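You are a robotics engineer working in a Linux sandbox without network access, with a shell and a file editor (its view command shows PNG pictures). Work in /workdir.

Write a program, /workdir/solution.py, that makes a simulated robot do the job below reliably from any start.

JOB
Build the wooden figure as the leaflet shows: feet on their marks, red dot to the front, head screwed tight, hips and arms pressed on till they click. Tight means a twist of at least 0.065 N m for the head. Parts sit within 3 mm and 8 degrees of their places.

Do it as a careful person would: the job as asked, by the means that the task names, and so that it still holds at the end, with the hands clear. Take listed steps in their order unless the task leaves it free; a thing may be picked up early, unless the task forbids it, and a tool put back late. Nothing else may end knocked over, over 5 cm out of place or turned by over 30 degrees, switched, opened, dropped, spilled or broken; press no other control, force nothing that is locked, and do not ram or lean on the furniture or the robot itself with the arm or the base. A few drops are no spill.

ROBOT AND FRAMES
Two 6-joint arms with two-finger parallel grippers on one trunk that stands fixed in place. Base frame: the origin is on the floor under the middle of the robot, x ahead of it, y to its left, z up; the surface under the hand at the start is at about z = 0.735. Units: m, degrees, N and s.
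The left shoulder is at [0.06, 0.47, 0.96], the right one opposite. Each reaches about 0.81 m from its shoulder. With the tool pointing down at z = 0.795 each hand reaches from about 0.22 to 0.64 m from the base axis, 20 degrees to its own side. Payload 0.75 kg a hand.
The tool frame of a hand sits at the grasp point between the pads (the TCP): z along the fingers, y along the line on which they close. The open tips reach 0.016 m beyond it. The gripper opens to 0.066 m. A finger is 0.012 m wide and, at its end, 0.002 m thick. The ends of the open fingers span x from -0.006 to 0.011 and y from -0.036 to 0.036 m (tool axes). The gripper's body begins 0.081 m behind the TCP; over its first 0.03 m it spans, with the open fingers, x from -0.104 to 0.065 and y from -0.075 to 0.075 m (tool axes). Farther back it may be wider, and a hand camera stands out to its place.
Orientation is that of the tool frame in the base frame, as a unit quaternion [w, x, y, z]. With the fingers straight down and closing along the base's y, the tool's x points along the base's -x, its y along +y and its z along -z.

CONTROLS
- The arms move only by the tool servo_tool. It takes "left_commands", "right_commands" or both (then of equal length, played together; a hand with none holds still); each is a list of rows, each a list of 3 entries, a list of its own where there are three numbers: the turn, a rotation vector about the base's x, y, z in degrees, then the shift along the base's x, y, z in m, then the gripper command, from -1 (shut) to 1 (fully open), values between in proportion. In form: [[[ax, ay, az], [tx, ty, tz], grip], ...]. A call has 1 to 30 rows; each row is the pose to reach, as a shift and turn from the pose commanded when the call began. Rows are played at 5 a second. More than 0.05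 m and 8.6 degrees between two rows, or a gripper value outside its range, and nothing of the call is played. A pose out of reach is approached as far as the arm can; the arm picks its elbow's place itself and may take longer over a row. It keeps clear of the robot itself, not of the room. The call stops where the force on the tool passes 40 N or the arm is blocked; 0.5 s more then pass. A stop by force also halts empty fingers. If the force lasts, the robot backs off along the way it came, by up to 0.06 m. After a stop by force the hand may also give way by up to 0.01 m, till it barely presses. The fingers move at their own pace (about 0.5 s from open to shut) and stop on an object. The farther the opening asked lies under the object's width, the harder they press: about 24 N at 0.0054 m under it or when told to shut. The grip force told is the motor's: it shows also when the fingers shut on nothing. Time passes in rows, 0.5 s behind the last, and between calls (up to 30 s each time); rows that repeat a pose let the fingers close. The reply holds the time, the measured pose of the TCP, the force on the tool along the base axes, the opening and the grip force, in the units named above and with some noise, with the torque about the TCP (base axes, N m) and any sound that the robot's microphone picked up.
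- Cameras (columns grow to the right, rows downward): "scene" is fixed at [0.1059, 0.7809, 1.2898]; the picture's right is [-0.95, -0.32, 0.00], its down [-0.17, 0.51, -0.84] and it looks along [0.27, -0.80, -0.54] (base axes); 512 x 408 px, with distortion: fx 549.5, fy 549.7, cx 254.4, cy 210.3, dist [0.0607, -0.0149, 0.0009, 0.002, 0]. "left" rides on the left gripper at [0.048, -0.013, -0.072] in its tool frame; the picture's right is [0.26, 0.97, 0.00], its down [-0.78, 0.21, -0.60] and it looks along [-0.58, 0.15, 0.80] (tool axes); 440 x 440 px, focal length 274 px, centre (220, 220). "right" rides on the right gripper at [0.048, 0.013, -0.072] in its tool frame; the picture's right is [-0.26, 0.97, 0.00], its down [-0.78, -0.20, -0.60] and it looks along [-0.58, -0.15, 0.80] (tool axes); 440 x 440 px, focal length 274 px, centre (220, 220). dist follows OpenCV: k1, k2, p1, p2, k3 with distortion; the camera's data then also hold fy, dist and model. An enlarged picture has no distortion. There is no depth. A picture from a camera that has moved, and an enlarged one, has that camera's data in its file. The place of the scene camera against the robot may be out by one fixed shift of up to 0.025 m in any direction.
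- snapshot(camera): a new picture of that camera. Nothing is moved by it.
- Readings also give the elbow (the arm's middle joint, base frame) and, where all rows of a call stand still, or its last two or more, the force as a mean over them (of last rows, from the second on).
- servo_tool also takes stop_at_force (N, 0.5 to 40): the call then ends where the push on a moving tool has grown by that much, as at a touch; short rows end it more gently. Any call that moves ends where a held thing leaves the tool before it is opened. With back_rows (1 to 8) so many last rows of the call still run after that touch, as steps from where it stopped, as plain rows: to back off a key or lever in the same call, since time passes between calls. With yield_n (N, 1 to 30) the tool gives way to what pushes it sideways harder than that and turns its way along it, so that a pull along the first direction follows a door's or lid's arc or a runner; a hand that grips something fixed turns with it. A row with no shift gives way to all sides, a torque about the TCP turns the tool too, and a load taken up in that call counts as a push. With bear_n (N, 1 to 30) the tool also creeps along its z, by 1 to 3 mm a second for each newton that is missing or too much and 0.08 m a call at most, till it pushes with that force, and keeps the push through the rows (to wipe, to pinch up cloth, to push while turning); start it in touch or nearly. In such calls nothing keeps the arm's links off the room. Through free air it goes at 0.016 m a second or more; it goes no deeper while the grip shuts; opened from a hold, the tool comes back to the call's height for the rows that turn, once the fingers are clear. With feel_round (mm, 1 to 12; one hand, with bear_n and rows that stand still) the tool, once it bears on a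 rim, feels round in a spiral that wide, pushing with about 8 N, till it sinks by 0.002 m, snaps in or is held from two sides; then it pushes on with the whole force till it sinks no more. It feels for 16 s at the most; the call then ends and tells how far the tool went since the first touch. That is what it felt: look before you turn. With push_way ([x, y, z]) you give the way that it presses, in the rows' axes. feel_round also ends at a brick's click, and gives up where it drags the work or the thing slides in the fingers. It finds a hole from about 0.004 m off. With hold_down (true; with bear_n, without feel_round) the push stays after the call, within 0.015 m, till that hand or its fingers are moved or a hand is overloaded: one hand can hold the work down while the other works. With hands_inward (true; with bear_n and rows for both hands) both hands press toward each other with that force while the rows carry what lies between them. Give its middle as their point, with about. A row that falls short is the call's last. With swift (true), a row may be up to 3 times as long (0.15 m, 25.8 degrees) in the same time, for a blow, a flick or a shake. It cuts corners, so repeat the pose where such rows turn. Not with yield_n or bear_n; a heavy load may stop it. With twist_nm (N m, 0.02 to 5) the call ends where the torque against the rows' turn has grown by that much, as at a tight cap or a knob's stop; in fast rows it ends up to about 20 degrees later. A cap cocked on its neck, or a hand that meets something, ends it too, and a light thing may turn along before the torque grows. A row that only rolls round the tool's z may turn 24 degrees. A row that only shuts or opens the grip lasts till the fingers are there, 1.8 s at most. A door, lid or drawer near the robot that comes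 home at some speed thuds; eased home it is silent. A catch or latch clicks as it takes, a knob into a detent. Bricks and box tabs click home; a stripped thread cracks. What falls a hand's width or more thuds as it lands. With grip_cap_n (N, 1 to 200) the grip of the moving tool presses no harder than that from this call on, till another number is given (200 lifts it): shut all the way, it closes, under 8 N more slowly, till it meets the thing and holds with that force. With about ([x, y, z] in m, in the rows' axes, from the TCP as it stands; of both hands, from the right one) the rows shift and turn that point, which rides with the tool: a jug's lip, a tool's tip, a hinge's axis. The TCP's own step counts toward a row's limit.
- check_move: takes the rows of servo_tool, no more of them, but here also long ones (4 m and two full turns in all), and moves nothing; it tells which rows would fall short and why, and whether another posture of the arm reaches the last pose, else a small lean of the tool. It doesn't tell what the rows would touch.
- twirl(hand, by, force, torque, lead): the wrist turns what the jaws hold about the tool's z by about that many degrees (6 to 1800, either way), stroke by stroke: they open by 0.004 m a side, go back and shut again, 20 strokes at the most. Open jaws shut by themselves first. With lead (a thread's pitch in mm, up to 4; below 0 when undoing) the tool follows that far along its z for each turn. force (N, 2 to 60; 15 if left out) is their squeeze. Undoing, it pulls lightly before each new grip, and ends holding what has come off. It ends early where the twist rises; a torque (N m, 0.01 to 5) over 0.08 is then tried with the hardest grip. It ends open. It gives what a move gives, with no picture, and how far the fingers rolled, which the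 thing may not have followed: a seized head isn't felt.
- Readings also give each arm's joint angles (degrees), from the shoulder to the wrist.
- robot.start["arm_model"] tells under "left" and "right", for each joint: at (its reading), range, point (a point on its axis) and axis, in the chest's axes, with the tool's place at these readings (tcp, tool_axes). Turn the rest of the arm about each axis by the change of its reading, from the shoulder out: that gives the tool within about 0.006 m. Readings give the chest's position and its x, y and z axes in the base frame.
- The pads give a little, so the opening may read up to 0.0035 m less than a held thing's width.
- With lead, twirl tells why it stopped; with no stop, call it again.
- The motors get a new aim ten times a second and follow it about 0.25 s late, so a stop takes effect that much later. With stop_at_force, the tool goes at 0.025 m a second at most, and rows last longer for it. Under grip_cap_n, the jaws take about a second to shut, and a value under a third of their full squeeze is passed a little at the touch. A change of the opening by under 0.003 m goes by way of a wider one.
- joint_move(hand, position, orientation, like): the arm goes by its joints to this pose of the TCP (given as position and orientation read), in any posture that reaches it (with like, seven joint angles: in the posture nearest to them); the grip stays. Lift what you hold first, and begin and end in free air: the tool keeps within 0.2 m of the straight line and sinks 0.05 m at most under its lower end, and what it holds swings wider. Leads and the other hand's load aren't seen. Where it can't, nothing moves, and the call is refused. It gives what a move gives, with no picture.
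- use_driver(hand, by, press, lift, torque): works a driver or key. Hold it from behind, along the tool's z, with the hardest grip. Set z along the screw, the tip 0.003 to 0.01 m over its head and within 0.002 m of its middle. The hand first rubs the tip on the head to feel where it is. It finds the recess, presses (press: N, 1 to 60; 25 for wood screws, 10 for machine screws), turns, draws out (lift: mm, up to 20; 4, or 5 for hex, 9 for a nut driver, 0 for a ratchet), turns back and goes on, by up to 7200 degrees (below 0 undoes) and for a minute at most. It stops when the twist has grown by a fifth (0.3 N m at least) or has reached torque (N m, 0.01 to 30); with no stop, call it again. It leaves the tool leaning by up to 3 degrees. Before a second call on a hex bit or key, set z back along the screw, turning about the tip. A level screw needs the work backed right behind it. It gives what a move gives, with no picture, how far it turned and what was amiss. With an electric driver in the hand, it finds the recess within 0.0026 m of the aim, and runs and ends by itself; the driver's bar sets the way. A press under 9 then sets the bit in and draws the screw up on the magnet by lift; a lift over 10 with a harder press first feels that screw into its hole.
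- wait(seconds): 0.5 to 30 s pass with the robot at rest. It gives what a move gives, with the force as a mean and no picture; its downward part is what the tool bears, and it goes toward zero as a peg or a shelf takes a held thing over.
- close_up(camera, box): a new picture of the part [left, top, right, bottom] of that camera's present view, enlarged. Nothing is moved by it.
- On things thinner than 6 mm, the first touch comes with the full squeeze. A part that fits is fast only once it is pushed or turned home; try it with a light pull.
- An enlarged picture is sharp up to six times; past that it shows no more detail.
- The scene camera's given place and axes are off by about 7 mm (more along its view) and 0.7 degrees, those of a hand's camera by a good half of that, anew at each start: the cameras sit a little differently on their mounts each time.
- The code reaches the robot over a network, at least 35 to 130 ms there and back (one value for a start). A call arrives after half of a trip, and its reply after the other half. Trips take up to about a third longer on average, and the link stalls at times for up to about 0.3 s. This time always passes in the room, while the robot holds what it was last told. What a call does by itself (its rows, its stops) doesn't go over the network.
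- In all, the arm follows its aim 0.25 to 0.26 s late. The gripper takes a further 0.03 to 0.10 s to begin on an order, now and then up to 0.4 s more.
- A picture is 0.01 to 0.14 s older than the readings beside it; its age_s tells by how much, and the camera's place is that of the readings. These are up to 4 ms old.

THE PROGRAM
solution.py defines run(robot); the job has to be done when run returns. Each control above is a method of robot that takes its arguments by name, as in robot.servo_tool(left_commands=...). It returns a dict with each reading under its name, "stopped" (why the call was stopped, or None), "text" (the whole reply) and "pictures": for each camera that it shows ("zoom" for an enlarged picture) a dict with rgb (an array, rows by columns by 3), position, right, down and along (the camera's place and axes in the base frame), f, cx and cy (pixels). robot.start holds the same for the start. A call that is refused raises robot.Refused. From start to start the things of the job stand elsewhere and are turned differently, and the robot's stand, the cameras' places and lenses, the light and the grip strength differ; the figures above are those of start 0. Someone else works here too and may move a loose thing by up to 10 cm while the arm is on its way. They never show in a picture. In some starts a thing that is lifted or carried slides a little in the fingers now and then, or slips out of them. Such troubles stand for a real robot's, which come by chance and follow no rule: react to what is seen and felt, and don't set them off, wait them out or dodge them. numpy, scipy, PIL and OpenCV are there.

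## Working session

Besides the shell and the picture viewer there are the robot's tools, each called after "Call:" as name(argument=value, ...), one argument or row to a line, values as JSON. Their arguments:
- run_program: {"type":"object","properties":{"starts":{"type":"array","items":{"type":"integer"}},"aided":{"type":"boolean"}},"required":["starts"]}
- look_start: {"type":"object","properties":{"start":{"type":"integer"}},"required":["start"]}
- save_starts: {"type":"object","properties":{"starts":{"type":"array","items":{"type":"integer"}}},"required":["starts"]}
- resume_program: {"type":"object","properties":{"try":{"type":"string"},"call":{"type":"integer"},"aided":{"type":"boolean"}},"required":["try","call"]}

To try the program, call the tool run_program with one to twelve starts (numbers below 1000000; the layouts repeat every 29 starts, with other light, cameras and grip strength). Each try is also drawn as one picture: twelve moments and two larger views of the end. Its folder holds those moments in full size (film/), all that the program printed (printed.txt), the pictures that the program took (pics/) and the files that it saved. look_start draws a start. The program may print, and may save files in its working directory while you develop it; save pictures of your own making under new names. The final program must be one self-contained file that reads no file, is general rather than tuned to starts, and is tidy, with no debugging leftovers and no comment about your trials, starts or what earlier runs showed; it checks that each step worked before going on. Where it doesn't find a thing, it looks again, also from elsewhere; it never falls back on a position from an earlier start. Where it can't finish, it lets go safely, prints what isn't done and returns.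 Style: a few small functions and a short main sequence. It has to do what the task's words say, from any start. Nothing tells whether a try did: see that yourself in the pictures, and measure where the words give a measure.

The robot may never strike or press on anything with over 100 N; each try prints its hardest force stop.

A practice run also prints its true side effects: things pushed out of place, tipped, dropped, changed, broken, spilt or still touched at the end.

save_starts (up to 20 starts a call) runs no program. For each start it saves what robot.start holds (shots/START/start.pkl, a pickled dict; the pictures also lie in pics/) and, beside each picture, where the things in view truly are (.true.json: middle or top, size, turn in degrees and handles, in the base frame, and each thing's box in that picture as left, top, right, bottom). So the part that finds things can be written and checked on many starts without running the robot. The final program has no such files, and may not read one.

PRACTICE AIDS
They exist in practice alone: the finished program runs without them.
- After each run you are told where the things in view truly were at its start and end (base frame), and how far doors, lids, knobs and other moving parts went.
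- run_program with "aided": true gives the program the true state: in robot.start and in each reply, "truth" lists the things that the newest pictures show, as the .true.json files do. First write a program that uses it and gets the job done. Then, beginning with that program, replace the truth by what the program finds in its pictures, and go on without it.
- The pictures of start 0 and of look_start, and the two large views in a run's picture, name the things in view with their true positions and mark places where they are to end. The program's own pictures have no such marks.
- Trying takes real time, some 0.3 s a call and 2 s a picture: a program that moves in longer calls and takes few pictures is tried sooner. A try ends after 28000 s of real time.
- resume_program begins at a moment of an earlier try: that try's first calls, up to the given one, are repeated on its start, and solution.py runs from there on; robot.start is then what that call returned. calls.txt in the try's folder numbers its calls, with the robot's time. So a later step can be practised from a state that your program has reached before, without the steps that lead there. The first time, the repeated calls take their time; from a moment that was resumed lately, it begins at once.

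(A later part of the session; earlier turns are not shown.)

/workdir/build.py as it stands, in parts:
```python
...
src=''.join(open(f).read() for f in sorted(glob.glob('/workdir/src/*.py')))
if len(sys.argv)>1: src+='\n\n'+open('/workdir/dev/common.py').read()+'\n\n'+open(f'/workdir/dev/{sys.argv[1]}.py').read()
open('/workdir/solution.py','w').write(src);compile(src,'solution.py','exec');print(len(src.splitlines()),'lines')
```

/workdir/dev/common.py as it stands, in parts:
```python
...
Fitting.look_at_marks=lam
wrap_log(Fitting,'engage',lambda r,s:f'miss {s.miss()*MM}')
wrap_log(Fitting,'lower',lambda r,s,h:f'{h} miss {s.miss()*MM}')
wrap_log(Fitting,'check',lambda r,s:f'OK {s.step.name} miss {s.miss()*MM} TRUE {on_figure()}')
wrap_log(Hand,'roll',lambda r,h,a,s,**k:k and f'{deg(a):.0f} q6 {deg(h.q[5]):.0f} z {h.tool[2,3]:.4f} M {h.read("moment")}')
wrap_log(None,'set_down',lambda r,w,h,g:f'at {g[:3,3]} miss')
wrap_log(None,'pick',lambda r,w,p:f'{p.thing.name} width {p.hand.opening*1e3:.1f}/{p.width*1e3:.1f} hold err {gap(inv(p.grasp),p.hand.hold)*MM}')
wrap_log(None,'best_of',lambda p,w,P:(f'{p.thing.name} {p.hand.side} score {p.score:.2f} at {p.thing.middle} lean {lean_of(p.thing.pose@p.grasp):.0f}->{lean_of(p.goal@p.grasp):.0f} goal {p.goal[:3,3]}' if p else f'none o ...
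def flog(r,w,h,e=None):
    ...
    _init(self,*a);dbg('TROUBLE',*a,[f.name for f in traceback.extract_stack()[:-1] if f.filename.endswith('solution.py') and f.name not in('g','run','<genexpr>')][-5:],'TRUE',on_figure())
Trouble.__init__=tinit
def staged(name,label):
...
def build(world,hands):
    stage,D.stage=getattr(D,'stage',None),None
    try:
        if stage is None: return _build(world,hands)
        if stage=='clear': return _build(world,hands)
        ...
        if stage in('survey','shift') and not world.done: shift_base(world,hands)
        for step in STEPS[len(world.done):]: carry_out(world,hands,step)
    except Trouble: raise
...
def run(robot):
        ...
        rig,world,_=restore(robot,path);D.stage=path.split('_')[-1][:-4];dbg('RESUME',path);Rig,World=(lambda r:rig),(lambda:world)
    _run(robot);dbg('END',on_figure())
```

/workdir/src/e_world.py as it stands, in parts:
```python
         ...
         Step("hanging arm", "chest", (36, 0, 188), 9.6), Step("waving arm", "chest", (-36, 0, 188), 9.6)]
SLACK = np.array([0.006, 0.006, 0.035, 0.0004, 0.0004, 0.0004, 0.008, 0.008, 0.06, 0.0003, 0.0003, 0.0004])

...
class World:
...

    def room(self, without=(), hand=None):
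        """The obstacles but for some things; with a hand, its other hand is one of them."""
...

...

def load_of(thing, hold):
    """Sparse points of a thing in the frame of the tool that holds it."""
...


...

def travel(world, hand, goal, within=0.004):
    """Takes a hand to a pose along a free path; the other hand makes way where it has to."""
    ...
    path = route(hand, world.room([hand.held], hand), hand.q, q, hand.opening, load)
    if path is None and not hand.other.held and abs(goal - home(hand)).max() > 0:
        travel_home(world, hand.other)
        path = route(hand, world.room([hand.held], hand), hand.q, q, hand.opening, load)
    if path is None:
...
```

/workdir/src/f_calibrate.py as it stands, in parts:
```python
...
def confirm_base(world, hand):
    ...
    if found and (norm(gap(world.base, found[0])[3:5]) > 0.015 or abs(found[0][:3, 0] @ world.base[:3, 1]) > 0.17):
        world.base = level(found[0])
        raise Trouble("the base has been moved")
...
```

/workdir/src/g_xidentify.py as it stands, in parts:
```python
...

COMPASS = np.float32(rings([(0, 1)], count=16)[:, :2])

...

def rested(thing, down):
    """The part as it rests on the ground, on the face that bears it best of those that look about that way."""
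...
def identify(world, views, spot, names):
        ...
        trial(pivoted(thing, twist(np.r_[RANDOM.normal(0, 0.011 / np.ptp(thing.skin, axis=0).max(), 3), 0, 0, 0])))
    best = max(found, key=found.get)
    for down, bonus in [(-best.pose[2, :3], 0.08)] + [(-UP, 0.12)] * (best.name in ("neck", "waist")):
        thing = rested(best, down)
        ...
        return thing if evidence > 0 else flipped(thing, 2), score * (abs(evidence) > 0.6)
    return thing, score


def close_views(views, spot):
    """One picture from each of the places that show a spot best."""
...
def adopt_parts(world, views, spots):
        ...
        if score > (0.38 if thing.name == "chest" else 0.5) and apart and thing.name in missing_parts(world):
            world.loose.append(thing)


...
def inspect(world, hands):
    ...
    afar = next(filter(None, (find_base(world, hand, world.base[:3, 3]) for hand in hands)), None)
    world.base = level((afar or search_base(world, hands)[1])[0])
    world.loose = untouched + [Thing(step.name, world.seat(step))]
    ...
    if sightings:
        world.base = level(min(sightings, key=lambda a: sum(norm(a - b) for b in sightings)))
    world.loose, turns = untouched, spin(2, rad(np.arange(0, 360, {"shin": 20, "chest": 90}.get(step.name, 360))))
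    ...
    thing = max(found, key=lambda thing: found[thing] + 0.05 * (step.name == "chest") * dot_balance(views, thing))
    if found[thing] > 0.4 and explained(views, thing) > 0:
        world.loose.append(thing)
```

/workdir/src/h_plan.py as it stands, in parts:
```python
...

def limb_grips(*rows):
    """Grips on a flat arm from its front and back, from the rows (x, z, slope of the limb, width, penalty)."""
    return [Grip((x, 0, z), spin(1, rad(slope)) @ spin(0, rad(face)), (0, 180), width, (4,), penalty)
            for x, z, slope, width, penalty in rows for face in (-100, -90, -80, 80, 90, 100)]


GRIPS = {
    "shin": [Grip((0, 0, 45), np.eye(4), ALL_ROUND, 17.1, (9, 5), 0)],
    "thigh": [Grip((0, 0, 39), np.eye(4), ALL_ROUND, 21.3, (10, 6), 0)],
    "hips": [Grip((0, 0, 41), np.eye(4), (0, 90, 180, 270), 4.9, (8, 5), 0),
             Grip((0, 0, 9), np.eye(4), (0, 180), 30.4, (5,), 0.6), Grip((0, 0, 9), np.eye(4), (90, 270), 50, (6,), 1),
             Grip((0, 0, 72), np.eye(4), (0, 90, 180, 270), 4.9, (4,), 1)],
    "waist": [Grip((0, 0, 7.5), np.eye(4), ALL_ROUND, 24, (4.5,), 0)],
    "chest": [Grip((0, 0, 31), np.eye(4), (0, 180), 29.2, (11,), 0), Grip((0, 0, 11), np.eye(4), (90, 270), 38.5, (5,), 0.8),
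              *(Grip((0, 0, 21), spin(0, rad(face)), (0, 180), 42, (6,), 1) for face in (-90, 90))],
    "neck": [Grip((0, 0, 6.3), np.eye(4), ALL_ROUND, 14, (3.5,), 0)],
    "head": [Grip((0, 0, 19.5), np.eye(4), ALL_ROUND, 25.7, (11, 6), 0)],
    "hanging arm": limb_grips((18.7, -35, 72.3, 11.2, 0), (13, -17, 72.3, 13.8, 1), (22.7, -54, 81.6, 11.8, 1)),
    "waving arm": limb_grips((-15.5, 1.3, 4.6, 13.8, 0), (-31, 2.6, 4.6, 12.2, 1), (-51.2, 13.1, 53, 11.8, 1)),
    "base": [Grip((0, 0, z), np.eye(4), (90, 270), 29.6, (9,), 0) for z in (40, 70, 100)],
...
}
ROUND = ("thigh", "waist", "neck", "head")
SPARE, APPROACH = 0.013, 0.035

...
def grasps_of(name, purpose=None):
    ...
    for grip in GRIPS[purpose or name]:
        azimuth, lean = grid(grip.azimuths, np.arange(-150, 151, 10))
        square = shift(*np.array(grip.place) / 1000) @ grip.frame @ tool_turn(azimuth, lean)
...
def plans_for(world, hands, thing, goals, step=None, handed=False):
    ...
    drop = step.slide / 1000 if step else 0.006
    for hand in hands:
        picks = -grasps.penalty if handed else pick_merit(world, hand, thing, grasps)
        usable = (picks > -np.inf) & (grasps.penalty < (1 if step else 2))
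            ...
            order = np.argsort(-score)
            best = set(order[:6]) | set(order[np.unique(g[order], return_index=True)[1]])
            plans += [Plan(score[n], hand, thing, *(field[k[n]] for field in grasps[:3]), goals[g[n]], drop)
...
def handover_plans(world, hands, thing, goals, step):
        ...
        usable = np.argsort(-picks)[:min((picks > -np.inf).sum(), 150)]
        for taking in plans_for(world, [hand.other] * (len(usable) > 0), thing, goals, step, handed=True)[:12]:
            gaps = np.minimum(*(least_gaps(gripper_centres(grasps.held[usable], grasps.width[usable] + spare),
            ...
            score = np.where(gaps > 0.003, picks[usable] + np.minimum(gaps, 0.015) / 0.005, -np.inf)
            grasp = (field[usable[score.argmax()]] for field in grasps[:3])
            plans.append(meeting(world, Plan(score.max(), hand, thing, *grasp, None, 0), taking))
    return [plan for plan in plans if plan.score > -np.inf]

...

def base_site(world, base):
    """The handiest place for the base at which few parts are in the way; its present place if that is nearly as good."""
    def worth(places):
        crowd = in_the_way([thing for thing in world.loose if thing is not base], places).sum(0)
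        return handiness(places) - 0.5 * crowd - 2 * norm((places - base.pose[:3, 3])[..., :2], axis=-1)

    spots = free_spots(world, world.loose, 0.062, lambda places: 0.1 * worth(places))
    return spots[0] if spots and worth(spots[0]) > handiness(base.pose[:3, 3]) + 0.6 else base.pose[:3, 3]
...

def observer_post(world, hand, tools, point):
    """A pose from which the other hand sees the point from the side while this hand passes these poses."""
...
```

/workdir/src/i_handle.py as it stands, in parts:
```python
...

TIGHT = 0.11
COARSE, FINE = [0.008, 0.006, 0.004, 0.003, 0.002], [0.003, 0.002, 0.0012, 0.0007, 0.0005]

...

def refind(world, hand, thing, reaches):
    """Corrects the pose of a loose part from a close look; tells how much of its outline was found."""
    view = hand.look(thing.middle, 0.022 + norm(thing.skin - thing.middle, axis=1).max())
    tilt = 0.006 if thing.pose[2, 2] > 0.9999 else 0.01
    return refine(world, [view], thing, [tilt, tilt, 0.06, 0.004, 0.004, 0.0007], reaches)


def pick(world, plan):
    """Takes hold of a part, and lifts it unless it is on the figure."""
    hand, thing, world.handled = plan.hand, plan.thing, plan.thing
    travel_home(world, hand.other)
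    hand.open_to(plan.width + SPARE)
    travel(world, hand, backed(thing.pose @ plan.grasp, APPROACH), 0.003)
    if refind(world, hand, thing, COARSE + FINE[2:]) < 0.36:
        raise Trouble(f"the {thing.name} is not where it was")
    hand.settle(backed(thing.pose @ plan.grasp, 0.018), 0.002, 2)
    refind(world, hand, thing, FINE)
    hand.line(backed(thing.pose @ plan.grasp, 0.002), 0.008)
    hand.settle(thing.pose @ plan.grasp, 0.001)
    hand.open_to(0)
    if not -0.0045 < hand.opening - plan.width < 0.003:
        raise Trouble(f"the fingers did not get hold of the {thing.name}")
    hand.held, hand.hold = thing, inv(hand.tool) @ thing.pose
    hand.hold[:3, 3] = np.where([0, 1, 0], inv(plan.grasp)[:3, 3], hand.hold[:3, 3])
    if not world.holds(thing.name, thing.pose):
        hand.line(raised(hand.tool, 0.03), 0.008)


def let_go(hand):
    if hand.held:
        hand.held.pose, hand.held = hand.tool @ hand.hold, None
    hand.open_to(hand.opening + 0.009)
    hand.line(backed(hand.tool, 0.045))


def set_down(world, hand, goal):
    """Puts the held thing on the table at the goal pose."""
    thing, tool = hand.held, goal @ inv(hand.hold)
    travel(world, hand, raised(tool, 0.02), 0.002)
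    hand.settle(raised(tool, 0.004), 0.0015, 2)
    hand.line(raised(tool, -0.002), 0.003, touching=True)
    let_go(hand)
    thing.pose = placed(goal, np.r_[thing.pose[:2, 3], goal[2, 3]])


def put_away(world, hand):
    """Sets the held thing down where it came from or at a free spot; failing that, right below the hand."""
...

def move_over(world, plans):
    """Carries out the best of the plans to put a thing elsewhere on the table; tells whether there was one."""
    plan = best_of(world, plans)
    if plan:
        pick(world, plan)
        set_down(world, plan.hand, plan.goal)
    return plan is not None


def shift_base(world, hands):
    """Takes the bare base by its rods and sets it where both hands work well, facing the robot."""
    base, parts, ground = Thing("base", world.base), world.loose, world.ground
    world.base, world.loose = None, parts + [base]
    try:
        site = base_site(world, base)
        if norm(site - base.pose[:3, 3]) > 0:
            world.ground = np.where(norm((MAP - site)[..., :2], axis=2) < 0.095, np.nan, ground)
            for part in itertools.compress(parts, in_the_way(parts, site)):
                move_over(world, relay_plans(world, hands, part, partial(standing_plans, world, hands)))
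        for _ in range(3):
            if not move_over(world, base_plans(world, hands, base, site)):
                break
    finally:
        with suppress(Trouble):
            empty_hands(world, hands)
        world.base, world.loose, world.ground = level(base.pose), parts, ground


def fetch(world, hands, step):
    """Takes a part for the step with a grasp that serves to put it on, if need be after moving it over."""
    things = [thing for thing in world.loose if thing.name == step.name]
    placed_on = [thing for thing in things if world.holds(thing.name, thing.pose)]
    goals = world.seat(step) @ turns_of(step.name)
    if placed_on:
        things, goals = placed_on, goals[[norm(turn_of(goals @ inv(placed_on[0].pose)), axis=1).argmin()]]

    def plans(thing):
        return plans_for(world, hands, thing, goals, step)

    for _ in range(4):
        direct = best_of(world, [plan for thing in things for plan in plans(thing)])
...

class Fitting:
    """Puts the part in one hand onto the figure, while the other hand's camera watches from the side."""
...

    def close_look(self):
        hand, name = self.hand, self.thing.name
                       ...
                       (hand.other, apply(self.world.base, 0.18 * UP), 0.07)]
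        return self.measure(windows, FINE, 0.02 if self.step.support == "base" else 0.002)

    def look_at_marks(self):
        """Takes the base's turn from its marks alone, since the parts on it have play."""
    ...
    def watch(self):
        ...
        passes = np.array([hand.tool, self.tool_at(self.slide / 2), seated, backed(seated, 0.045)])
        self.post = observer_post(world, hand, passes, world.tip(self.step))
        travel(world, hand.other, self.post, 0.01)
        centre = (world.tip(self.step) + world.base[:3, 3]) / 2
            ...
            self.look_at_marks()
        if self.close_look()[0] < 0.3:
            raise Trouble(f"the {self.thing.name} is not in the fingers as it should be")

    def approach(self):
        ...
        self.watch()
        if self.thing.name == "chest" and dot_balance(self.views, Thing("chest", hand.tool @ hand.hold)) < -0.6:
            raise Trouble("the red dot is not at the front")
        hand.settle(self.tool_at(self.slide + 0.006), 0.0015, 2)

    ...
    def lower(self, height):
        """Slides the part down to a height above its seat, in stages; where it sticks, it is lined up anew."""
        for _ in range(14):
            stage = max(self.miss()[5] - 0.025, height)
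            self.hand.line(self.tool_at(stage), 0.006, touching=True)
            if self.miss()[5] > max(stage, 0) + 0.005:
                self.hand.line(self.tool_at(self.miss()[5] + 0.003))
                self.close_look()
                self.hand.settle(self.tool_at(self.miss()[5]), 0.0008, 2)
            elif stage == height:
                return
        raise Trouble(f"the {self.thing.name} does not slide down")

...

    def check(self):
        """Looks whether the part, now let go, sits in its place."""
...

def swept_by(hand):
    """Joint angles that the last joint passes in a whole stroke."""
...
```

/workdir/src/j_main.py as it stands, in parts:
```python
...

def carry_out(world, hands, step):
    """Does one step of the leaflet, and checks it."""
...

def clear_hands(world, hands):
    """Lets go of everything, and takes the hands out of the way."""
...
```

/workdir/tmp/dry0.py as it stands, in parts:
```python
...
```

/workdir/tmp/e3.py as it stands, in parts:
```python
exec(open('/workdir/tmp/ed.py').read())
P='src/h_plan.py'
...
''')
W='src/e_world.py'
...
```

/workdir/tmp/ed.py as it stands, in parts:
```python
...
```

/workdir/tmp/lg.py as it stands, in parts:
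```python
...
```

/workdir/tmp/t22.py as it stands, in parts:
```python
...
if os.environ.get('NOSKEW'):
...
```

```bash
cd /workdir; cat > tmp/e4.py <<'E'
exec(open('/workdir/tmp/ed.py').read())
P='src/h_plan.py'
between(P,'def limb_grips','GRIPS = {','''def limb_grips(*rows):
    """Grips across the limbs of a flat arm, from the rows (x, z, slope of the limb, width, penalty)."""
    return [Grip((x, 0, z), spin(1, rad(slope)) @ spin(0, rad(roll)), (0, 180), width, (4, 2.5), penalty)
            for x, z, slope, width, penalty in rows for roll in (80, 90, 100)]


''')
sub(P,"limb_grips((18.7, -35, 72.3, 11.2, 0), (13, -17, 72.3, 13.8, 1), (22.7, -54, 81.6, 11.8, 1))","limb_grips((16.9, -29.5, 72.3, 12, 0), (13, -17, 72.3, 13.8, 1), (22.7, -54, 81.6, 11.8, 0.7))")
sub(P,"(-31, 2.6, 4.6, 12.2, 1)","(-31, 2.6, 4.6, 12.2, 0.7)")
sub(P,"np.arange(-150, 151, 10))","np.arange(-180, 180, 10))")
sub(P,'''            grasp = (field[usable[score.argmax()]] for field in grasps[:3])
            plans.append(meeting(world, Plan(score.max(), hand, thing, *grasp, None, 0), taking))
''','''            giving = Plan(score.max(), hand, thing, *(field[usable[score.argmax()]] for field in grasps[:3]), None, 0)
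            plans.append(meeting(world, giving, taking) if giving.score > -np.inf else giving)
''')
sub(P,'best = set(order[:6])','best = set(order[:20 if handed else 6])')
sub(P,'handed=True)[:12]','handed=True)[:20]')
sub('tmp/t22.py',"return o+'X',False","return o+'X'+str([int(np.isfinite(pick_merit(w,h,thing,grasps_of(thing.name))).sum()) for h in hands])+'%.3f'%w.room([thing]).tree.query(thing.skin)[0].min(),False")
sub('tmp/t22.py',"'022_start18','022_start1'][i%6]","'021_start7','021_start20'][i%6]")
E
python3 tmp/e4.py; python3 tmp/t23.py | cut -c1-140; (timeout 500 python3 tmp/t22.py 6,0,2,5,7 12 > tmp/o1.txt 2>&1 &  timeout 500 python3 tmp/t22.py 9,10 12 > tmp/o2.txt 2>&1; wait); cat tmp/o1.txt; echo; cat tmp/o2.txt
```

```text
021_start0 [0.3  0.09] [0.11 0.99 0.06 0.74] ['left pick 181 main 119 place 82/700 anyplace 82 both 28 bothany 28', 'right pick 0 main 0 pla
021_start2 [0.33 0.06] [-0.1   0.99  0.01  0.74] ['left pick 136 main 82 place 69/700 anyplace 69 both 15 bothany 15', 'right pick 0 main 0 
021_start9 [0.34 0.04] [-0.11  0.99  0.01  0.74] ['left pick 136 main 84 place 72/700 anyplace 72 both 13 bothany 13', 'right pick 0 main 0 
021_start13 [0.38 0.09] [-0.1   0.99  0.01  0.74] ['left pick 130 main 80 place 81/700 anyplace 81 both 27 bothany 27', 'right pick 0 main 0
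022_start18 [0.36 0.06] [-0.17  0.98 -0.02  0.74] ['left pick 100 main 65 place 72/700 anyplace 72 both 12 bothany 12', 'right pick 3 main 3
022_start1 [0.36 0.08] [-0.17  0.98 -0.02  0.74] ['left pick 67 main 43 place 78/700 anyplace 78 both 6 bothany 6', 'right pick 0 main 0 pla
022_start5 [0.3 0.1] [-0.17  0.98 -0.02  0.74] ['left pick 80 main 52 place 81/700 anyplace 81 both 5 bothany 5', 'right pick 0 main 0 place
022_start6 [0.35 0.06] [-0.17  0.98 -0.02  0.74] ['left pick 94 main 60 place 77/700 anyplace 77 both 13 bothany 13', 'right pick 0 main 0 p
021_start0 [0.3  0.09] [0.06 1.   0.03 0.74] ['left pick 15 main 9 place 224/674 anyplace 296 both 9 bothany 15', 'right pick 15 main 9 plac
021_start2 [0.34 0.06] [0.06 1.   0.03 0.74] ['left pick 25 main 15 place 182/674 anyplace 250 both 15 bothany 22', 'right pick 93 main 57 p
021_start9 [0.34 0.04] [0.06 1.   0.01 0.74] ['left pick 10 main 5 place 156/674 anyplace 209 both 5 bothany 7', 'right pick 111 main 72 pla
021_start13 [0.38 0.09] [0.06 1.   0.02 0.74] ['left pick 9 main 6 place 176/674 anyplace 248 both 6 bothany 9', 'right pick 77 main 52 plac
chest 12 / 12 49s D3.0/80 | H10.7/30z0.83 | H10.7/20z0.82 | H11.5/40z0.82 | H11.7/10z0.82 | H10.6/30z0.85 | H11.6/0z0.82 | H8.5/60z0.85 | H10.7/20z0.83 | D3.0/80 | H11.7/20z0.84 | H11.7/20z0.83
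shin 9 / 12 78s !![ 0.1 -1. -0. ]@0.28,-0.08:X[1, 1]0.007 | D3.2/-60 | D3.6/70 | ru D4.5/40 | D3.9/70 | r D4.1/60 | D3.3/70 | !![-1. -0. -0.1]@0.37,0.16:X[0, 0]0.006 | !![ 1. -0. -0.1]@0.46,0.26:X[0, 0]0.010 | r D3.7/50 | D2.3/80 | D3.3/70
thigh 12 / 12 9s D4.1/50 | D2.9/90 | D4.1/50 | D3.7/60 | D3.8/80 | D3.6/90 | D4.0/70 | D3.8/50 | D3.5/80 | D4.0/70 | D3.5/80 | D4.1/60
waist 12 / 12 16s D3.9/80 | D3.5/90 | H11.1/20z0.85 | D4.0/50 | D3.9/60 | D4.1/70 | D3.5/20 | D3.7/80 | D3.8/80 | H11.6/20z0.86 | D4.3/30 | H11.7/20z0.84
neck 11 / 12 23s D4.2/10 | !![ 0.6 -0.8 -0.1]@0.26,0.06:X[0, 0]0.006 | D2.9/80 | H9.8/30z0.82 | D3.2/70 | H9.9/20z0.83 | D2.6/-90 | D3.8/0 | D2.8/90 | D3.2/70 | D3.2/70 | H10.2/10z0.85

hanging arm 11 / 12 49s D2.3/70 | H10.3/69z0.90 | r D3.3/82 | r D2.8/71 | D3.3/81 | H10.1/80z0.87 | H9.5/82z0.90 | H9.9/69z0.87 | D3.3/82 | D2.8/91 | H10.3/69z0.87 | !![-0.9 0.2 -0.3]@0.33,0.28:X[0, 0]0.037
waving arm 12 / 12 34s D3.9/80 | H9.7/80z0.88 | D3.9/80 | D1.7/85 | D2.7/86 | D2.2/93 | D3.9/80 | H9.2/80z0.84 | H10.2/80z0.87 | H10.3/80z0.88 | D3.9/80 | D3.0/84
```

```bash
cd /workdir; cat > tmp/e5.py <<'E'
exec(open('/workdir/tmp/ed.py').read())
P='src/h_plan.py'
between(P,'GRIPS = {','    "hips": [','''def girth_grip(z, width, depths, penalty=0):
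    return Grip((0, 0, z), np.eye(4), ALL_ROUND, width, depths, penalty)


def end_grip(length):
    return Grip((0, 0, length / 2), spin(0, np.pi / 2), (0, 180), length, (3.5,), 1.4)


GRIPS = {
    "shin": [girth_grip(45, 17.1, (9, 5)), girth_grip(27, 14, (4,), 1), end_grip(56)],
    "thigh": [girth_grip(39, 21.3, (10, 6)), girth_grip(16, 17, (4,), 1), end_grip(56)],
''')
sub(P,'[Grip((0, 0, 7.5), np.eye(4), ALL_ROUND, 24, (4.5,), 0)]','[girth_grip(7.5, 24, (4.5,)), end_grip(14)]')
sub(P,'[Grip((0, 0, 6.3), np.eye(4), ALL_ROUND, 14, (3.5,), 0)]','[girth_grip(6.3, 14, (3.5,)), end_grip(11)]')
sub(P,'[Grip((0, 0, 19.5), np.eye(4), ALL_ROUND, 25.7, (11, 6), 0)]','[girth_grip(19.5, 25.7, (11, 6)), end_grip(34)]')
sub(P,'SPARE, APPROACH = 0.013, 0.035','SPARE, APPROACH = 0.01, 0.035')
between(P,'def base_site','def observer_post','''def standing_of(base, facing=True):
    """How handy the base is where it stands; low if it is not flat on the table."""
    return handiness(base.pose[:3, 3], base.pose[:2, 1] if facing else (-1, 0)) - 6 * perched(base.pose)


def base_site(world, base):
    """The handiest place for the base at which few parts are in the way; its present place if that is nearly as good."""
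    def worth(places):
        crowd = in_the_way(world.loose, places).sum(0)
        return handiness(places) - 0.5 * crowd - 2 * norm((places - base.pose[:3, 3])[..., :2], axis=-1)

    spots = free_spots(world, world.loose + world.figure, 0.062, lambda places: 0.1 * worth(places))
    return spots[0] if spots and worth(spots[0]) > standing_of(base, False) + 0.6 else base.pose[:3, 3]


def base_plans(world, hands, base, site):
    """Ways to bring the base to the site and to turn it to face the robot, or at least more nearly so."""
    goals = shift(*site[:2], DISC) @ spin(2, rad(90 + np.array([0, -15, 15, -45, 45, -90, 90, -135, 135, 180])))
    gains = handiness(goals[:, :3, 3], goals[:, :2, 1]) - standing_of(base)
    return [plan._replace(score=plan.score + 1.5 * handiness(site, plan.goal[:2, 1]))
            for plan in plans_for(world, hands, base, goals[gains > 0.4])]


''')
sub(P,"crowd = in_the_way(world.loose, places).sum(0)","crowd = in_the_way([thing for thing in world.loose if thing is not base], places).sum(0)")
sub(P,"free_spots(world, world.loose + world.figure, 0.062","free_spots(world, world.loose, 0.062")
W='src/e_world.py'
sub(W,'''def load_of(''','''def perched(base):
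    """Whether the base rests on something else than the table."""
    return base[2, 3] > DISC + 0.0035


def settled(base):
    return base if perched(base) else level(base)


def load_of(''')
sub(W,'''    def room(self, without''','''    def finish(self, thing):
        """Notes that a loose part is in its place, which completes the next step."""
        self.loose.remove(thing)
        self.done.append(STEPS[len(self.done)])
        self.base, self.setbacks = settled(self.base), 0

    def room(self, without''')
sub('src/f_calibrate.py','world.base = level(found[0])','world.base = settled(found[0])')
X='src/g_xidentify.py'
sub(X,'world.base = level((afar','world.base = settled((afar')
sub(X,'world.base = level(min(','world.base = settled(min(')
sub(X,'''        world.loose.append(thing)
''','''        world.loose.append(thing)
''')
between(X,'''    if found[thing] > 0.4 and explained''',None,'''    if found[thing] > 0.4 and explained(views, thing) > 0:
        world.loose.append(thing)
        if step.name in ("thigh", "waist", "neck") and norm(gap(world.seat(step), thing.pose)[3:]) < 0.003:
            world.finish(thing)
''')
sub(X,'''    best = max(found, key=found.get)
    for down, bonus in [(-best.pose[2, :3], 0.08)] + [(-UP, 0.12)] * (best.name in ("neck", "waist")):''','''    best = max(found, key=found.get)
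    for down, bonus in [(-best.pose[2, :3], 0.08)] + [(-UP, 0.12)] * (best.name in REVERSIBLE):''')
sub(X,'''    return thing, score


def close_views''','''    return flipped(thing, 0) if thing.name in REVERSIBLE and thing.pose[2, 2] < 0 else thing, score


def close_views''')
sub(X,'COMPASS = np','REVERSIBLE = ("waist", "neck")\nCOMPASS = np')
sub(X,'''def rested(thing''','''def toe_shows(views, shin):
    """Whether none of the pictures shows something else than wood where a shin's toe should be."""
    toe = apply(shin.pose, box((-0.002, 0.002), (0.015, 0.018, 0.021), (0.004,)))
    return all(sample(np.float32(view.woodenness), view.pixels(toe[None])).mean() > -30 for view in views)


def rested(thing''')
H='src/i_handle.py'
between(H,'def refind','def let_go','''def refind(world, hand, thing, reaches):
    """Corrects the pose of a loose part from a close look; tells how much of its outline was found."""
    view = hand.look(thing.middle, 0.022 + norm(thing.skin - thing.middle, axis=1).max())
    tilt, height = (0.04, 0.002) if hand.other.held else (0.008, 0.0007)
    return refine(world, [view], thing, [tilt, tilt, 0.06, 0.004, 0.004, height], reaches)


def grasp(world, plan):
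    """Closes the fingers on a part, after closer and closer looks at it."""
    hand, thing, world.handled = plan.hand, plan.thing, plan.thing
    hand.open_to(plan.width + SPARE)
    travel(world, hand, backed(thing.pose @ plan.grasp, APPROACH), 0.003)
    if refind(world, hand, thing, COARSE + FINE[2:]) < 0.36 and not hand.other.held:
        raise Trouble(f"the {thing.name} is not where it was")
    hand.settle(backed(thing.pose @ plan.grasp, 0.018), 0.002, 2)
    refind(world, hand, thing, FINE)
    hand.line(backed(thing.pose @ plan.grasp, 0.002), 0.008)
    hand.settle(thing.pose @ plan.grasp, 0.001)
    hand.open_to(0)
    if not -0.0045 < hand.opening - plan.width < 0.003:
        raise Trouble(f"the fingers did not get hold of the {thing.name}")
    hand.held, hand.hold = thing, inv(hand.tool) @ thing.pose @ plan.grasp @ inv(plan.held)
    hand.hold[1, 3] = inv(plan.held)[1, 3]


def pick(world, plan):
    """Takes a part, lifts it unless it is on the figure, and passes it on if so planned; gives the last plan."""
    hand, thing = plan.hand, plan.thing
    travel_home(world, hand.other)
    grasp(world, plan)
    if not world.holds(thing.name, thing.pose):
        hand.line(raised(hand.tool, 0.03), 0.008)
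    if plan.then:
        travel(world, hand, plan.goal @ inv(hand.hold), 0.002)
        origin, thing.pose = thing.pose, hand.tool @ hand.hold
        try:
            grasp(world, plan.then)
            let_go(hand)
            travel_home(world, hand)
        finally:
            thing.pose = origin
    return plan.then or plan


''')
between(H,'def set_down','def put_away','''def set_down(world, hand, goal):
    """Puts the held thing on the table at the goal pose."""
    thing, tool = hand.held, goal @ inv(hand.hold)
    travel(world, hand, raised(tool, 0.02), 0.002)
    hand.settle(raised(tool, 0.004), 0.0015, 2)
    hand.line(raised(tool, -0.002 if thing.name == "base" else 0), 0.003)
    let_go(hand)
    thing.pose = placed(goal, np.r_[thing.pose[:2, 3], goal[2, 3]])


''')
sub(H,'''    for hand in hands:
        if hand.held and hand.opening''','''    for hand in sorted(hands, key=lambda hand: hand.held is not None):
        if hand.held and hand.opening''')
between(H,'def move_over','class Fitting','''def move_over(world, plans):
    """Carries out the best of the plans to put a thing elsewhere on the table; tells whether there was one."""
    plan = best_of(world, plans)
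    if plan:
        pick(world, plan)
        set_down(world, plan.hand, plan.goal)
        if refind(world, plan.hand, plan.thing, COARSE + FINE[2:]) < 0.5:
            raise Trouble(f"the {plan.thing.name} does not rest as it was put down")
    return plan is not None


def shift_base(world, hands):
    """Takes the bare base by its rods and sets it where both hands work well, facing the robot."""
    base, parts, ground = Thing("base", world.base), world.loose, world.ground
    world.base, world.loose = None, parts + [base]
    try:
        site = base_site(world, base)
        if norm(site - base.pose[:3, 3]) > 0:
            world.ground = np.where(norm((MAP - site)[..., :2], axis=2) < 0.095, np.nan, ground)
            for part in itertools.compress(parts, in_the_way(parts, site)):
                move_over(world, relay_plans(world, hands, part, partial(standing_plans, world, hands)))
        rim = cKDTree(base.skin)
        for _ in range(3):
            if not move_over(world, base_plans(world, hands, base, site)):
                break
            parts = [part for part in parts if rim.query(part.skin)[0].min() > 0.004]
    finally:
        with suppress(Trouble):
            empty_hands(world, hands)
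        world.base, world.loose, world.ground = settled(base.pose), parts, ground


def fetch(world, hands, step):
    """Takes a part with a grasp that serves for the step: at once, from the other hand, or after moving it over."""
    things = [thing for thing in world.loose if thing.name == step.name]
    placed_on = [thing for thing in things if world.holds(thing.name, thing.pose)]
    goals = world.seat(step) @ turns_of(step.name)
    if placed_on:
        things, goals = placed_on, goals[[norm(turn_of(goals @ inv(placed_on[0].pose)), axis=1).argmin()]]
    direct, handed = (partial(planner, world, hands, goals=goals, step=step) for planner in (plans_for, handover_plans))
    for _ in range(3):
        for planner in (direct, handed):
            plan = best_of(world, [plan for thing in things for plan in planner(thing)])
            if plan:
                return pick(world, plan)
        if placed_on or not any(move_over(world, relay_plans(world, hands, thing, onward))
                                for onward in (direct, partial(standing_plans, world, hands)) for thing in things):
            break
    raise Trouble(f"there is no way to bring the {step.name} to the figure")


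''')
sub(H,'''        self.post = observer_post(world, hand, passes, world.tip(self.step))
''','''        tip = min(world.tip(self.step), (hand.tool @ hand.hold)[:3, 3], key=lambda point: point[2])
        self.post = observer_post(world, hand, passes, tip)
''')
sub(H,'''        if self.close_look()[0] < 0.3:
            raise Trouble(f"the {self.thing.name} is not in the fingers as it should be")
''','''        if self.close_look()[0] < 0.3 or not self.faces_front():
            raise Trouble(f"the {self.thing.name} is not in the fingers as it should be")
''')
sub(H,'''        if self.thing.name == "chest" and dot_balance(self.views, Thing("chest", hand.tool @ hand.hold)) < -0.6:
            raise Trouble("the red dot is not at the front")
''','')
sub(H,'''    def look_at_marks(self):''','''    def faces_front(self):
        """Whether the last pictures agree with where the part's toe or red dot is taken to be."""
        part = Thing(self.thing.name, self.hand.tool @ self.hand.hold)
        return toe_shows(self.views, part) if part.name == "shin" else part.name != "chest" or dot_balance(self.views, part) > -0.6

    def look_at_marks(self):''')
sub(H,'''    def close_look(self):''','''    def close_look(self, reaches=FINE):''')
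sub(H,'return self.measure(windows, FINE, 0.02','return self.measure(windows, reaches, 0.02')
sub(H,'''        """Slides the part down to a height above its seat, in stages; where it sticks, it is lined up anew."""
        for _ in range(14):
            stage = max(self.miss()[5] - 0.025, height)
            self.hand.line(self.tool_at(stage), 0.006, touching=True)
            if self.miss()[5] > max(stage, 0) + 0.005:
                self.hand.line(self.tool_at(self.miss()[5] + 0.003))
                self.close_look()
                self.hand.settle(self.tool_at(self.miss()[5]), 0.0008, 2)
            elif stage == height:
                return
''','''        """Slides the part down to a height above its seat, in stages.

        Where it sticks, it is lined up anew; a round part that keeps sticking is left to slide the last bit by itself.
        """
        for attempt in range(14):
            stage = max(self.miss()[5] - 0.025, height)
            self.hand.line(self.tool_at(stage), 0.006, touching=True)
            if self.miss()[5] > max(stage, 0) + 0.005:
                self.hand.line(self.tool_at(self.miss()[5] + 0.003))
                self.close_look()
                self.hand.settle(self.tool_at(self.miss()[5]), 0.0008, 2)
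                if self.thing.name in ROUND and attempt > 1 and self.miss()[5] < min(0.025, self.slide - 0.008):
                    return
            elif stage == height:
                return
''')
between(H,'    def check(self)','def swept_by','''    def check(self, leeway):
        """Looks whether the part, now let go, sits in its place and is turned by no more than the leeway."""
        travel(self.world, self.hand.other, self.post, 0.01)
        slid = min(self.miss_of(self.thing.pose)[5], 0.0) if self.thing.name in ROUND else self.miss_of(self.thing.pose)[5]
        self.hand.hold = inv(self.hand.tool) @ self.thing.pose
        found, _ = self.close_look(COARSE[2:3] + FINE)
        self.thing.pose, miss = self.hand.tool @ self.hand.hold, self.miss()
        if found < 0.3 or not self.world.holds(self.thing.name, self.thing.pose) or not self.faces_front():
            raise Trouble(f"the {self.thing.name} is not on the figure as it should be")
        return norm(miss[3:]) < 0.0028 and abs(miss[2]) < leeway


''')
sub(H,'''        slid = min(self.miss_of(self.thing.pose)[5], 0.0) if self.thing.name in ROUND else self.miss_of(self.thing.pose)[5]
        self.hand.hold = inv(self.hand.tool) @ self.thing.pose
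''','''        seat = self.world.seat(self.step)
        self.hand.hold = inv(self.hand.tool) @ placed(self.thing.pose, seat[:3, 3])
''')
J='src/j_main.py'
between(J,'def carry_out','def clear_hands','''def put_on(world, fitting):
    """Brings the part in the hand to its seat, makes it fast there, and lets go."""
    hand, name = fitting.hand, fitting.step.name
    if world.holds(name, fitting.thing.pose):
        fitting.watch()
    else:
        fitting.approach()
        fitting.engage()
    if name == "head":
        screw_on(world, hand)
    else:
        fitting.lower(0.003)
        fitting.close_look()
        if name in CLICKING:
            fitting.press()
        else:
            fitting.lower(-0.004)
    let_go(hand)
    if name == "head":
        let_go(hand.other)


def carry_out(world, hands, step):
    """Does one step of the leaflet, and sets the part right again till it passes the check."""
    for leeway in (3, 4, 6) if step.name == "chest" else (5.5, 5.5, 6.5):
        fitting = Fitting(world, fetch(world, hands, step), step)
        put_on(world, fitting)
        if fitting.check(rad(leeway)):
            world.clicks = fitting.hand.rig.clicks
            return world.finish(fitting.thing)
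    raise Trouble(f"the {step.name} does not sit in its place")


''')
sub(H,'TIGHT = 0.11\n','TIGHT, CLICKING = 0.11, ("hips", "hanging arm", "waving arm")\n')
sub(J,'''        shift_base(world, hands)
''','''        shift_base(world, hands)
    if missing_parts(world):
        survey(world, hands)
''')
E
python3 tmp/e5.py; grep -n "def tip" -A2 src/e_world.py; python3 build.py && python3 -c "import solution"
```

```text
130:    def tip(self, step):
131-        return apply(self.seat(step), UP * (step.slide - 8.6 * step.name.endswith("arm")) / 1000)
132-
2130 lines
```

```bash
cd /workdir; cat > tmp/e6.py <<'E'
exec(open('/workdir/tmp/ed.py').read())
H='src/i_handle.py'
sub('src/h_plan.py','ROUND = ("thigh", "waist", "neck", "head")\n','')
sub('src/e_world.py','SLACK = np','SLIDING, CLICKING = ("thigh", "waist", "neck"), ("hips", "hanging arm", "waving arm")\nROUND = (*SLIDING, "head")\nSLACK = np')
sub(H,'TIGHT, CLICKING = 0.11, ("hips", "hanging arm", "waving arm")\n','TIGHT = 0.11\n')
sub('src/g_xidentify.py','step.name in ("thigh", "waist", "neck") and','step.name in SLIDING and')
sub(H,'if self.thing.name in ROUND and attempt > 1','if self.thing.name in SLIDING and attempt > 1')
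sub(H,'''        seat = self.world.seat(self.step)
        self.hand.hold = inv(self.hand.tool) @ placed(self.thing.pose, seat[:3, 3])
''','''        if self.thing.name in SLIDING:
            self.thing.pose = self.world.seat(self.step) @ self.turn
        self.hand.hold = inv(self.hand.tool) @ self.thing.pose
''')
sub(H,'for planner in (direct, handed):','for planner in [direct] if placed_on else [direct, handed]:')
C='dev/common.py'
sub(C,"wrap_log(Fitting,'check',lambda r,s:f'OK {s.step.name}","wrap_log(Fitting,'check',lambda r,s,l:f'{\"OK\" if r else \"OFF\"} {s.step.name}")
sub(C,"wrap_log(None,'pick',lambda r,w,p:f'{p.thing.name} width {p.hand.opening*1e3:.1f}/{p.width*1e3:.1f} hold err {gap(inv(p.grasp),p.hand.hold)*MM}')",
"wrap_log(None,'grasp',lambda r,w,p:f'{p.thing.name} width {p.hand.opening*1e3:.1f}/{p.width*1e3:.1f} hold err {gap(inv(p.held),p.hand.hold)*MM} skew {deg(norm(turn_of(p.held@inv(p.grasp)))):.0f}')")
sub(C,"goal {p.goal[:3,3]}' if p else","goal {p.goal[:3,3]}'+(' HANDOVER' if p.then else '') if p else")
sub(C,"""Trouble.__init__=tinit""","""    D.troubles.append(str(a[0])[:40])
Trouble.__init__=tinit
D.troubles=[]
class Cap(BaseException): pass""")
sub(C,"""    stage,D.stage=getattr(D,'stage',None),None
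""","""    stage,D.stage=getattr(D,'stage',None),None
    if D.rig and (D.rig.readings['time_s']-D.t0>getattr(D,'limit',1700) or D.troubles and D.troubles.count(D.troubles[-1])>=3): raise Cap
""")
sub(C,"        for step in STEPS[len(world.done):]: carry_out","        if missing_parts(world): survey(world,hands)\n        for step in STEPS[len(world.done):]: carry_out")
sub(C,"    _run(robot);dbg('END',on_figure())","""    D.t0=robot.start['time_s']
    try: _run(robot)
    except Cap: print('CAPPED')
    dbg('END',on_figure())""")
sub(C,"wrap_log(Fitting,'engage'","wrap_log(None,'toe_shows',lambda r,V,s:str([round(float(sample(np.float32(v.woodenness),v.pixels(apply(s.pose,box((-0.002, 0.002), (0.015, 0.018, 0.021), (0.004,)))[None])).mean())) for v in V]))\nwrap_log(Fitting,'engage'")
E
python3 tmp/e6.py; cat tmp/dry.py | head -40; python3 build.py full && python3 -c "import solution"
```

```text
import sys,time;sys.path.insert(0,'/workdir')
exec(open('/workdir/tmp/dry0.py').read())
def play(self,path,touching=False):
    if len(path): Fake.put(self.rig.readings,self.side,links(self.side,path[-1])[2]);self.command=self.reading
Hand.play=play
W=[0]
def open_to(self,width,**k):
    self.grip=float(np.clip(2*width/FULL_OPENING-1,-1,1));self.rig.readings[self.side+'_grip_width']=min(width,.066) if width>0 else max(self.opening-SPARE-0.002,.003)
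Hand.open_to=open_to
def roll(self,angle,step,**k):
    q=self.q;q[5]+=angle;play(self,[q]);return {'stopped':'torque'}
Hand.roll=roll
Fitting.measure=lambda *a:(1,1)
Fitting.press=lambda s:s.hand.line(s.tool_at(0))
Fitting.check=lambda s:travel(s.world,s.hand.other,s.post,0.01)
refind=lambda *a:1
confirm_base=lambda *a:0
dot_balance=lambda *a:1
OUT=[]
_pick=pick
def pick(world,plan):
    t=plan.thing;on=world.base is not None and norm(plan.goal[:2,3]-world.base[:2,3])<0.05
    OUT.append(f"{t.name[:3]}{'' if on else '>'}{plan.hand.side[0].upper()}{plan.score:.1f}"+(f"({plan.goal[0,3]:.2f},{plan.goal[1,3]:.2f},{deg(wrap(heading(plan.goal[:,0])-np.pi/2)):.0f} n{reaches_to(plan.goal[:3,3])[0]:.3f})" if t.name=='base' else ''));_pick(world,plan)
def setup(s):
    import os
    if os.path.exists(f'/workdir/tmp/worlds/{s}.pkl'):
        w=World();w.base,w.fixed,w.ground,L=pickle.load(open(f'/workdir/tmp/worlds/{s}.pkl','rb'));w.loose=[Thing(*a) for a in L];return w
    T=truth(s)
    if not any(t['name']=='leaflet' for t in T):
        b=[t for t in T if t['name']=='trunk parts board'][0];T.append(dict(name='leaflet',centre=[b['centre'][0]+.22,b['centre'][1]+.15,0],yaw=-90))
    w=tworld(T);b=[t for t in T if t['name']=='figure base'][0];w.base=shift(*b['centre'][:2],DISC)@spin(2,rad(b['yaw']+180))
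    w.loose=[rested(w,t) for t in w.loose]
    for t in w.loose: t.pose=raised(t.pose,max(0,TABLE-t.skin[:,2].min()))
    w.ground=np.where(MAP[...,1]>min(t.middle[1] for t in w.loose)-0.03,TABLE,np.nan)
    return w
if __name__=='__main__':
  for s in [int(a) for a in sys.argv[1:]] or range(29):
    rig=Rig(Fake());H=rig.hands;w=setup(s);OUT.clear();t0=time.time()
    OUT.append('n%.3f'%reaches_to(w.base[:3,3])[0])
    try:
2294 lines
```

```bash
cd /workdir; sed -n '40,60p' tmp/dry.py; python3 - <<'E'
exec(open('/workdir/tmp/ed.py').read())
D='tmp/dry.py'
sub(D,'def play(self,path,touching=False):','def play(self,path,touching=False,slow=False):')
sub(D,'Fitting.check=lambda s:travel(s.world,s.hand.other,s.post,0.01)','Fitting.check=lambda s,l:travel(s.world,s.hand.other,s.post,0.01) or True\nFitting.look_at_marks=lambda s:0\nFitting.faces_front=lambda s:True')
sub(D,"{'' if on else '>'}","{'' if on else 'H' if plan.then else '>'}")
sub(D,";_pick(world,plan)",";return _pick(world,plan)")
E
(timeout 560 python3 tmp/dry.py 0 1 2 3 4 5 6 7 8 9 10 11 12 13 14 > tmp/o1.txt 2>&1 &  timeout 560 python3 tmp/dry.py 15 16 17 18 19 20 21 22 23 24 25 26 27 28 > tmp/o2.txt 2>&1; wait); cat tmp/o1.txt tmp/o2.txt | cut -c1-260
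```

```text
    try:
        shift_base(w,H)
        for step in STEPS:
            if not any(t.name==step.name for t in w.loose): w.done.append(step);OUT.append('-');continue
            try: carry_out(w,H,step)
            except Trouble as e:
                import traceback;OUT.append(f'!!{step.name}: {e} {[f.name for f in traceback.extract_tb(e.__traceback__)][2:-1]}!!');w.loose.remove([t for t in w.loose if t.name==step.name][0]);w.done.append(step)
                for h in H: h.held=None;play(h,[h.solve(home(h))[0]])
        w.done=w.done[:];clear_hands(w,H)
    except Trouble as e: OUT.append(f'!!{e}!!')
    print(s,'%.0fs'%(time.time()-t0),' '.join(OUT),flush=True)
0 26s n0.434 bas>L4.3(0.30,0.09,0 n0.449) shiL4.6 shiL4.2 thiL4.7 thiL4.7 hipR2.8 waiL4.4 cheL4.6 necR3.8 hea>R4.5 heaL4.5 hanL3.3 wavL3.7
1 22s n0.488 shiL4.6 shiL4.4 thiL4.7 thiL3.2 hipR4.4 waiR4.3 cheR4.0 necL4.0 hea>R4.5 heaL4.5 hanL3.0 wavR3.9
Traceback (most recent call last):
  File "/workdir/tmp/dry.py", line 40, in <module>
    rig=Rig(Fake());H=rig.hands;w=setup(s);OUT.clear();t0=time.time()
                                  ~~~~~^^^
  File "/workdir/tmp/dry.py", line 34, in setup
    w.loose=[rested(w,t) for t in w.loose]
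             ~~~~~~^^^^^
  File "<string>", line 1326, in rested
AttributeError: 'World' object has no attribute 'name'
Traceback (most recent call last):
  File "/workdir/tmp/dry.py", line 40, in <module>
    rig=Rig(Fake());H=rig.hands;w=setup(s);OUT.clear();t0=time.time()
                                  ~~~~~^^^
  File "/workdir/tmp/dry.py", line 34, in setup
    w.loose=[rested(w,t) for t in w.loose]
             ~~~~~~^^^^^
  File "<string>", line 1326, in rested
AttributeError: 'World' object has no attribute 'name'
```

```bash
cd /workdir; python3 - <<'E'
exec(open('/workdir/tmp/ed.py').read())
sub('tmp/dry.py','rested(w,t)','rested(t,-t.pose[2,:3])')
E
(timeout 570 python3 tmp/dry.py 2 3 4 5 6 7 8 9 10 11 12 13 14 15 > tmp/o1.txt 2>&1 &  timeout 570 python3 tmp/dry.py 16 17 18 19 20 21 22 23 24 25 26 27 28 > tmp/o2.txt 2>&1; wait); cat tmp/o1.txt tmp/o2.txt | sed -E 's/(shi|thi|hip|wai|che|nec|hea|han|wav)[LR][34]\.[0-9] ?//g' | cut -c1-260
```

```text
2 29s n0.524 bas>L4.6(0.33,0.07,0 n0.486) hea>R4.6 
3 28s n0.447 bas>L4.6(0.30,0.08,0 n0.460) shiHL10.0 waiHL10.4 - hea>R4.3 
4 27s n0.590 che>R4.6 bas>L4.6(0.32,0.04,0 n0.503) shiHL9.3 hea>R4.6 
5 20s n0.423 bas>L4.1(0.30,0.10,0 n0.439) cheL1.2 hea>R4.2 -
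6 19s n0.507 bas>L4.4(0.35,0.06,0 n0.505) - hea>R4.7 
7 25s n0.536 bas>L3.8(0.37,0.08,0 n0.501) hea>R4.6 
8 26s n0.549 bas>L3.9(0.37,0.08,0 n0.497) che>R4.6 hea>R4.6 
9 22s n0.556 bas>L4.6(0.34,0.05,0 n0.504) hea>R4.6 hanL2.7 
10 25s n0.404 bas>L2.9(0.28,0.13,0 n0.404) hea>R4.4 
11 22s n0.543 wai>R4.5 bas>L4.6(0.34,0.05,0 n0.504) cheR2.5 hea>R4.6 hanL1.8 
12 31s n0.499 hipHR11.4 cheHR10.7 hea>R4.6 
13 35s n0.626 shi>L4.6 che>L3.9 bas>L3.5(0.38,0.08,0 n0.505) che>R4.1 hea>R4.5 
14 22s n0.556 bas>L4.4(0.35,0.06,0 n0.505) hea>R4.7 
15 25s n0.579 bas>R4.6(0.34,-0.05,0 n0.503) shi>L4.6 
16 21s n0.499 bas>L3.7(0.38,0.08,0 n0.505) che>L3.3 hea>R4.5 
17 30s n0.549 bas>L4.6(0.34,0.05,0 n0.504) shi>L4.0 hea>R4.6 
18 25s n0.566 nec>L4.5 bas>L4.4(0.35,0.06,0 n0.505) hipHR11.2 che>R4.4 hea>R4.6 
19 17s n0.559 bas>R4.6(0.34,-0.05,0 n0.503) shiHL9.2 - 
20 21s n0.507 bas>L4.6(0.34,0.06,0 n0.494) hea>R4.7 
21 23s n0.625 wav>L4.5 bas>L4.6(0.32,-0.04,0 n0.500) hanL2.9 
22 20s n0.499 hea>R4.6 
23 19s n0.554 bas>R4.6(0.32,-0.07,0 n0.479) 
24 18s n0.515 bas>R4.6(0.31,-0.03,0 n0.504) 
25 24s n0.534 bas>L4.6(0.34,0.05,0 n0.504) !!chest: there is no way to bring the chest to the figure []!! hea>R4.6 
26 21s n0.498 bas>L4.6(0.32,0.07,0 n0.483) hea>R4.1 
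27 47s n0.562 shi>L4.6 bas>L4.6(0.31,0.05,0 n0.486) che>R4.5 hea>R4.6 hanHL9.1 
28 14s n0.538 bas>L4.6(0.32,-0.04,0 n0.505) !!waist: there is no free path for the left hand ['fetch', 'pick', 'pick', 'travel_home']!! -
```

```bash
cd /workdir; python3 - <<'E'
exec(open('/workdir/tmp/ed.py').read())
W='src/e_world.py'
sub(W,'def travel(world, hand, goal, within=0.004):','def travel(world, hand, goal, within=0.004, has_priority=True):')
sub(W,'''    if path is None and not hand.other.held and abs(goal - home(hand)).max() > 0:
        travel_home(world, hand.other)
''','''    if path is None and has_priority and hand.other.grip > -1:
        travel(world, hand.other, home(hand.other), 0.025, has_priority=False)
''')
E
cat > tmp/t24.py <<'E'
exec(open('/workdir/tmp/dry.py').read().split("if __name__")[0])
rig=Rig(Fake());H=rig.hands;w=setup(25);shift_base(w,H)
for step in STEPS[:6]: carry_out(w,H,step)
th=[t for t in w.loose if t.name=='chest'][0];print(th.pose,[np.isfinite(pick_merit(w,h,th,grasps_of('chest'))).sum() for h in H],w.room([th]).tree.query(th.skin)[0].min())
print([t for t in truth(25) if 'chest' in t['name']])
E
python3 tmp/t24.py & python3 tmp/dry.py 28; wait; python3 tmp/lg.py 022_start25 530 560 'best_of'
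```

```text
28 16s n0.538 bas>L4.6(0.32,-0.04,0 n0.505) shiL4.6 shiR3.2 thiL4.7 thiL4.7 hipR4.5 waiR4.4 cheR4.4 necR3.9 heaR4.8 hanL3.3 -
[[-0.81 -0.59  0.    0.53]
 [ 0.59 -0.81  0.   -0.07]
 [ 0.    0.    1.    0.75]
 [ 0.    0.    0.    1.  ]] [np.int64(0), np.int64(0)] 0.0003608715860683463
[{'name': 'chest piece', 'centre': [0.525, -0.07, 0.768], 'size': [0.079, 0.029, 0.042], 'yaw': -36.0, 'tilt': 0, 'foot_top_z': [0.747, 0.789], 'box': [293, 168, 326, 213]}]
530 best_of none of 0
530 best_of chest right score 3.70 at [ 0.52 -0.07 0.77] lean 30->30 goal [0.46 0.01 0.73]
555 best_of chest left score 4.12 at [0.46 0. 0.76] lean 10->10 goal [0.33 0.05 0.91]
```

```bash
cd /workdir; python3 build.py full
```

```text
2294 lines
```

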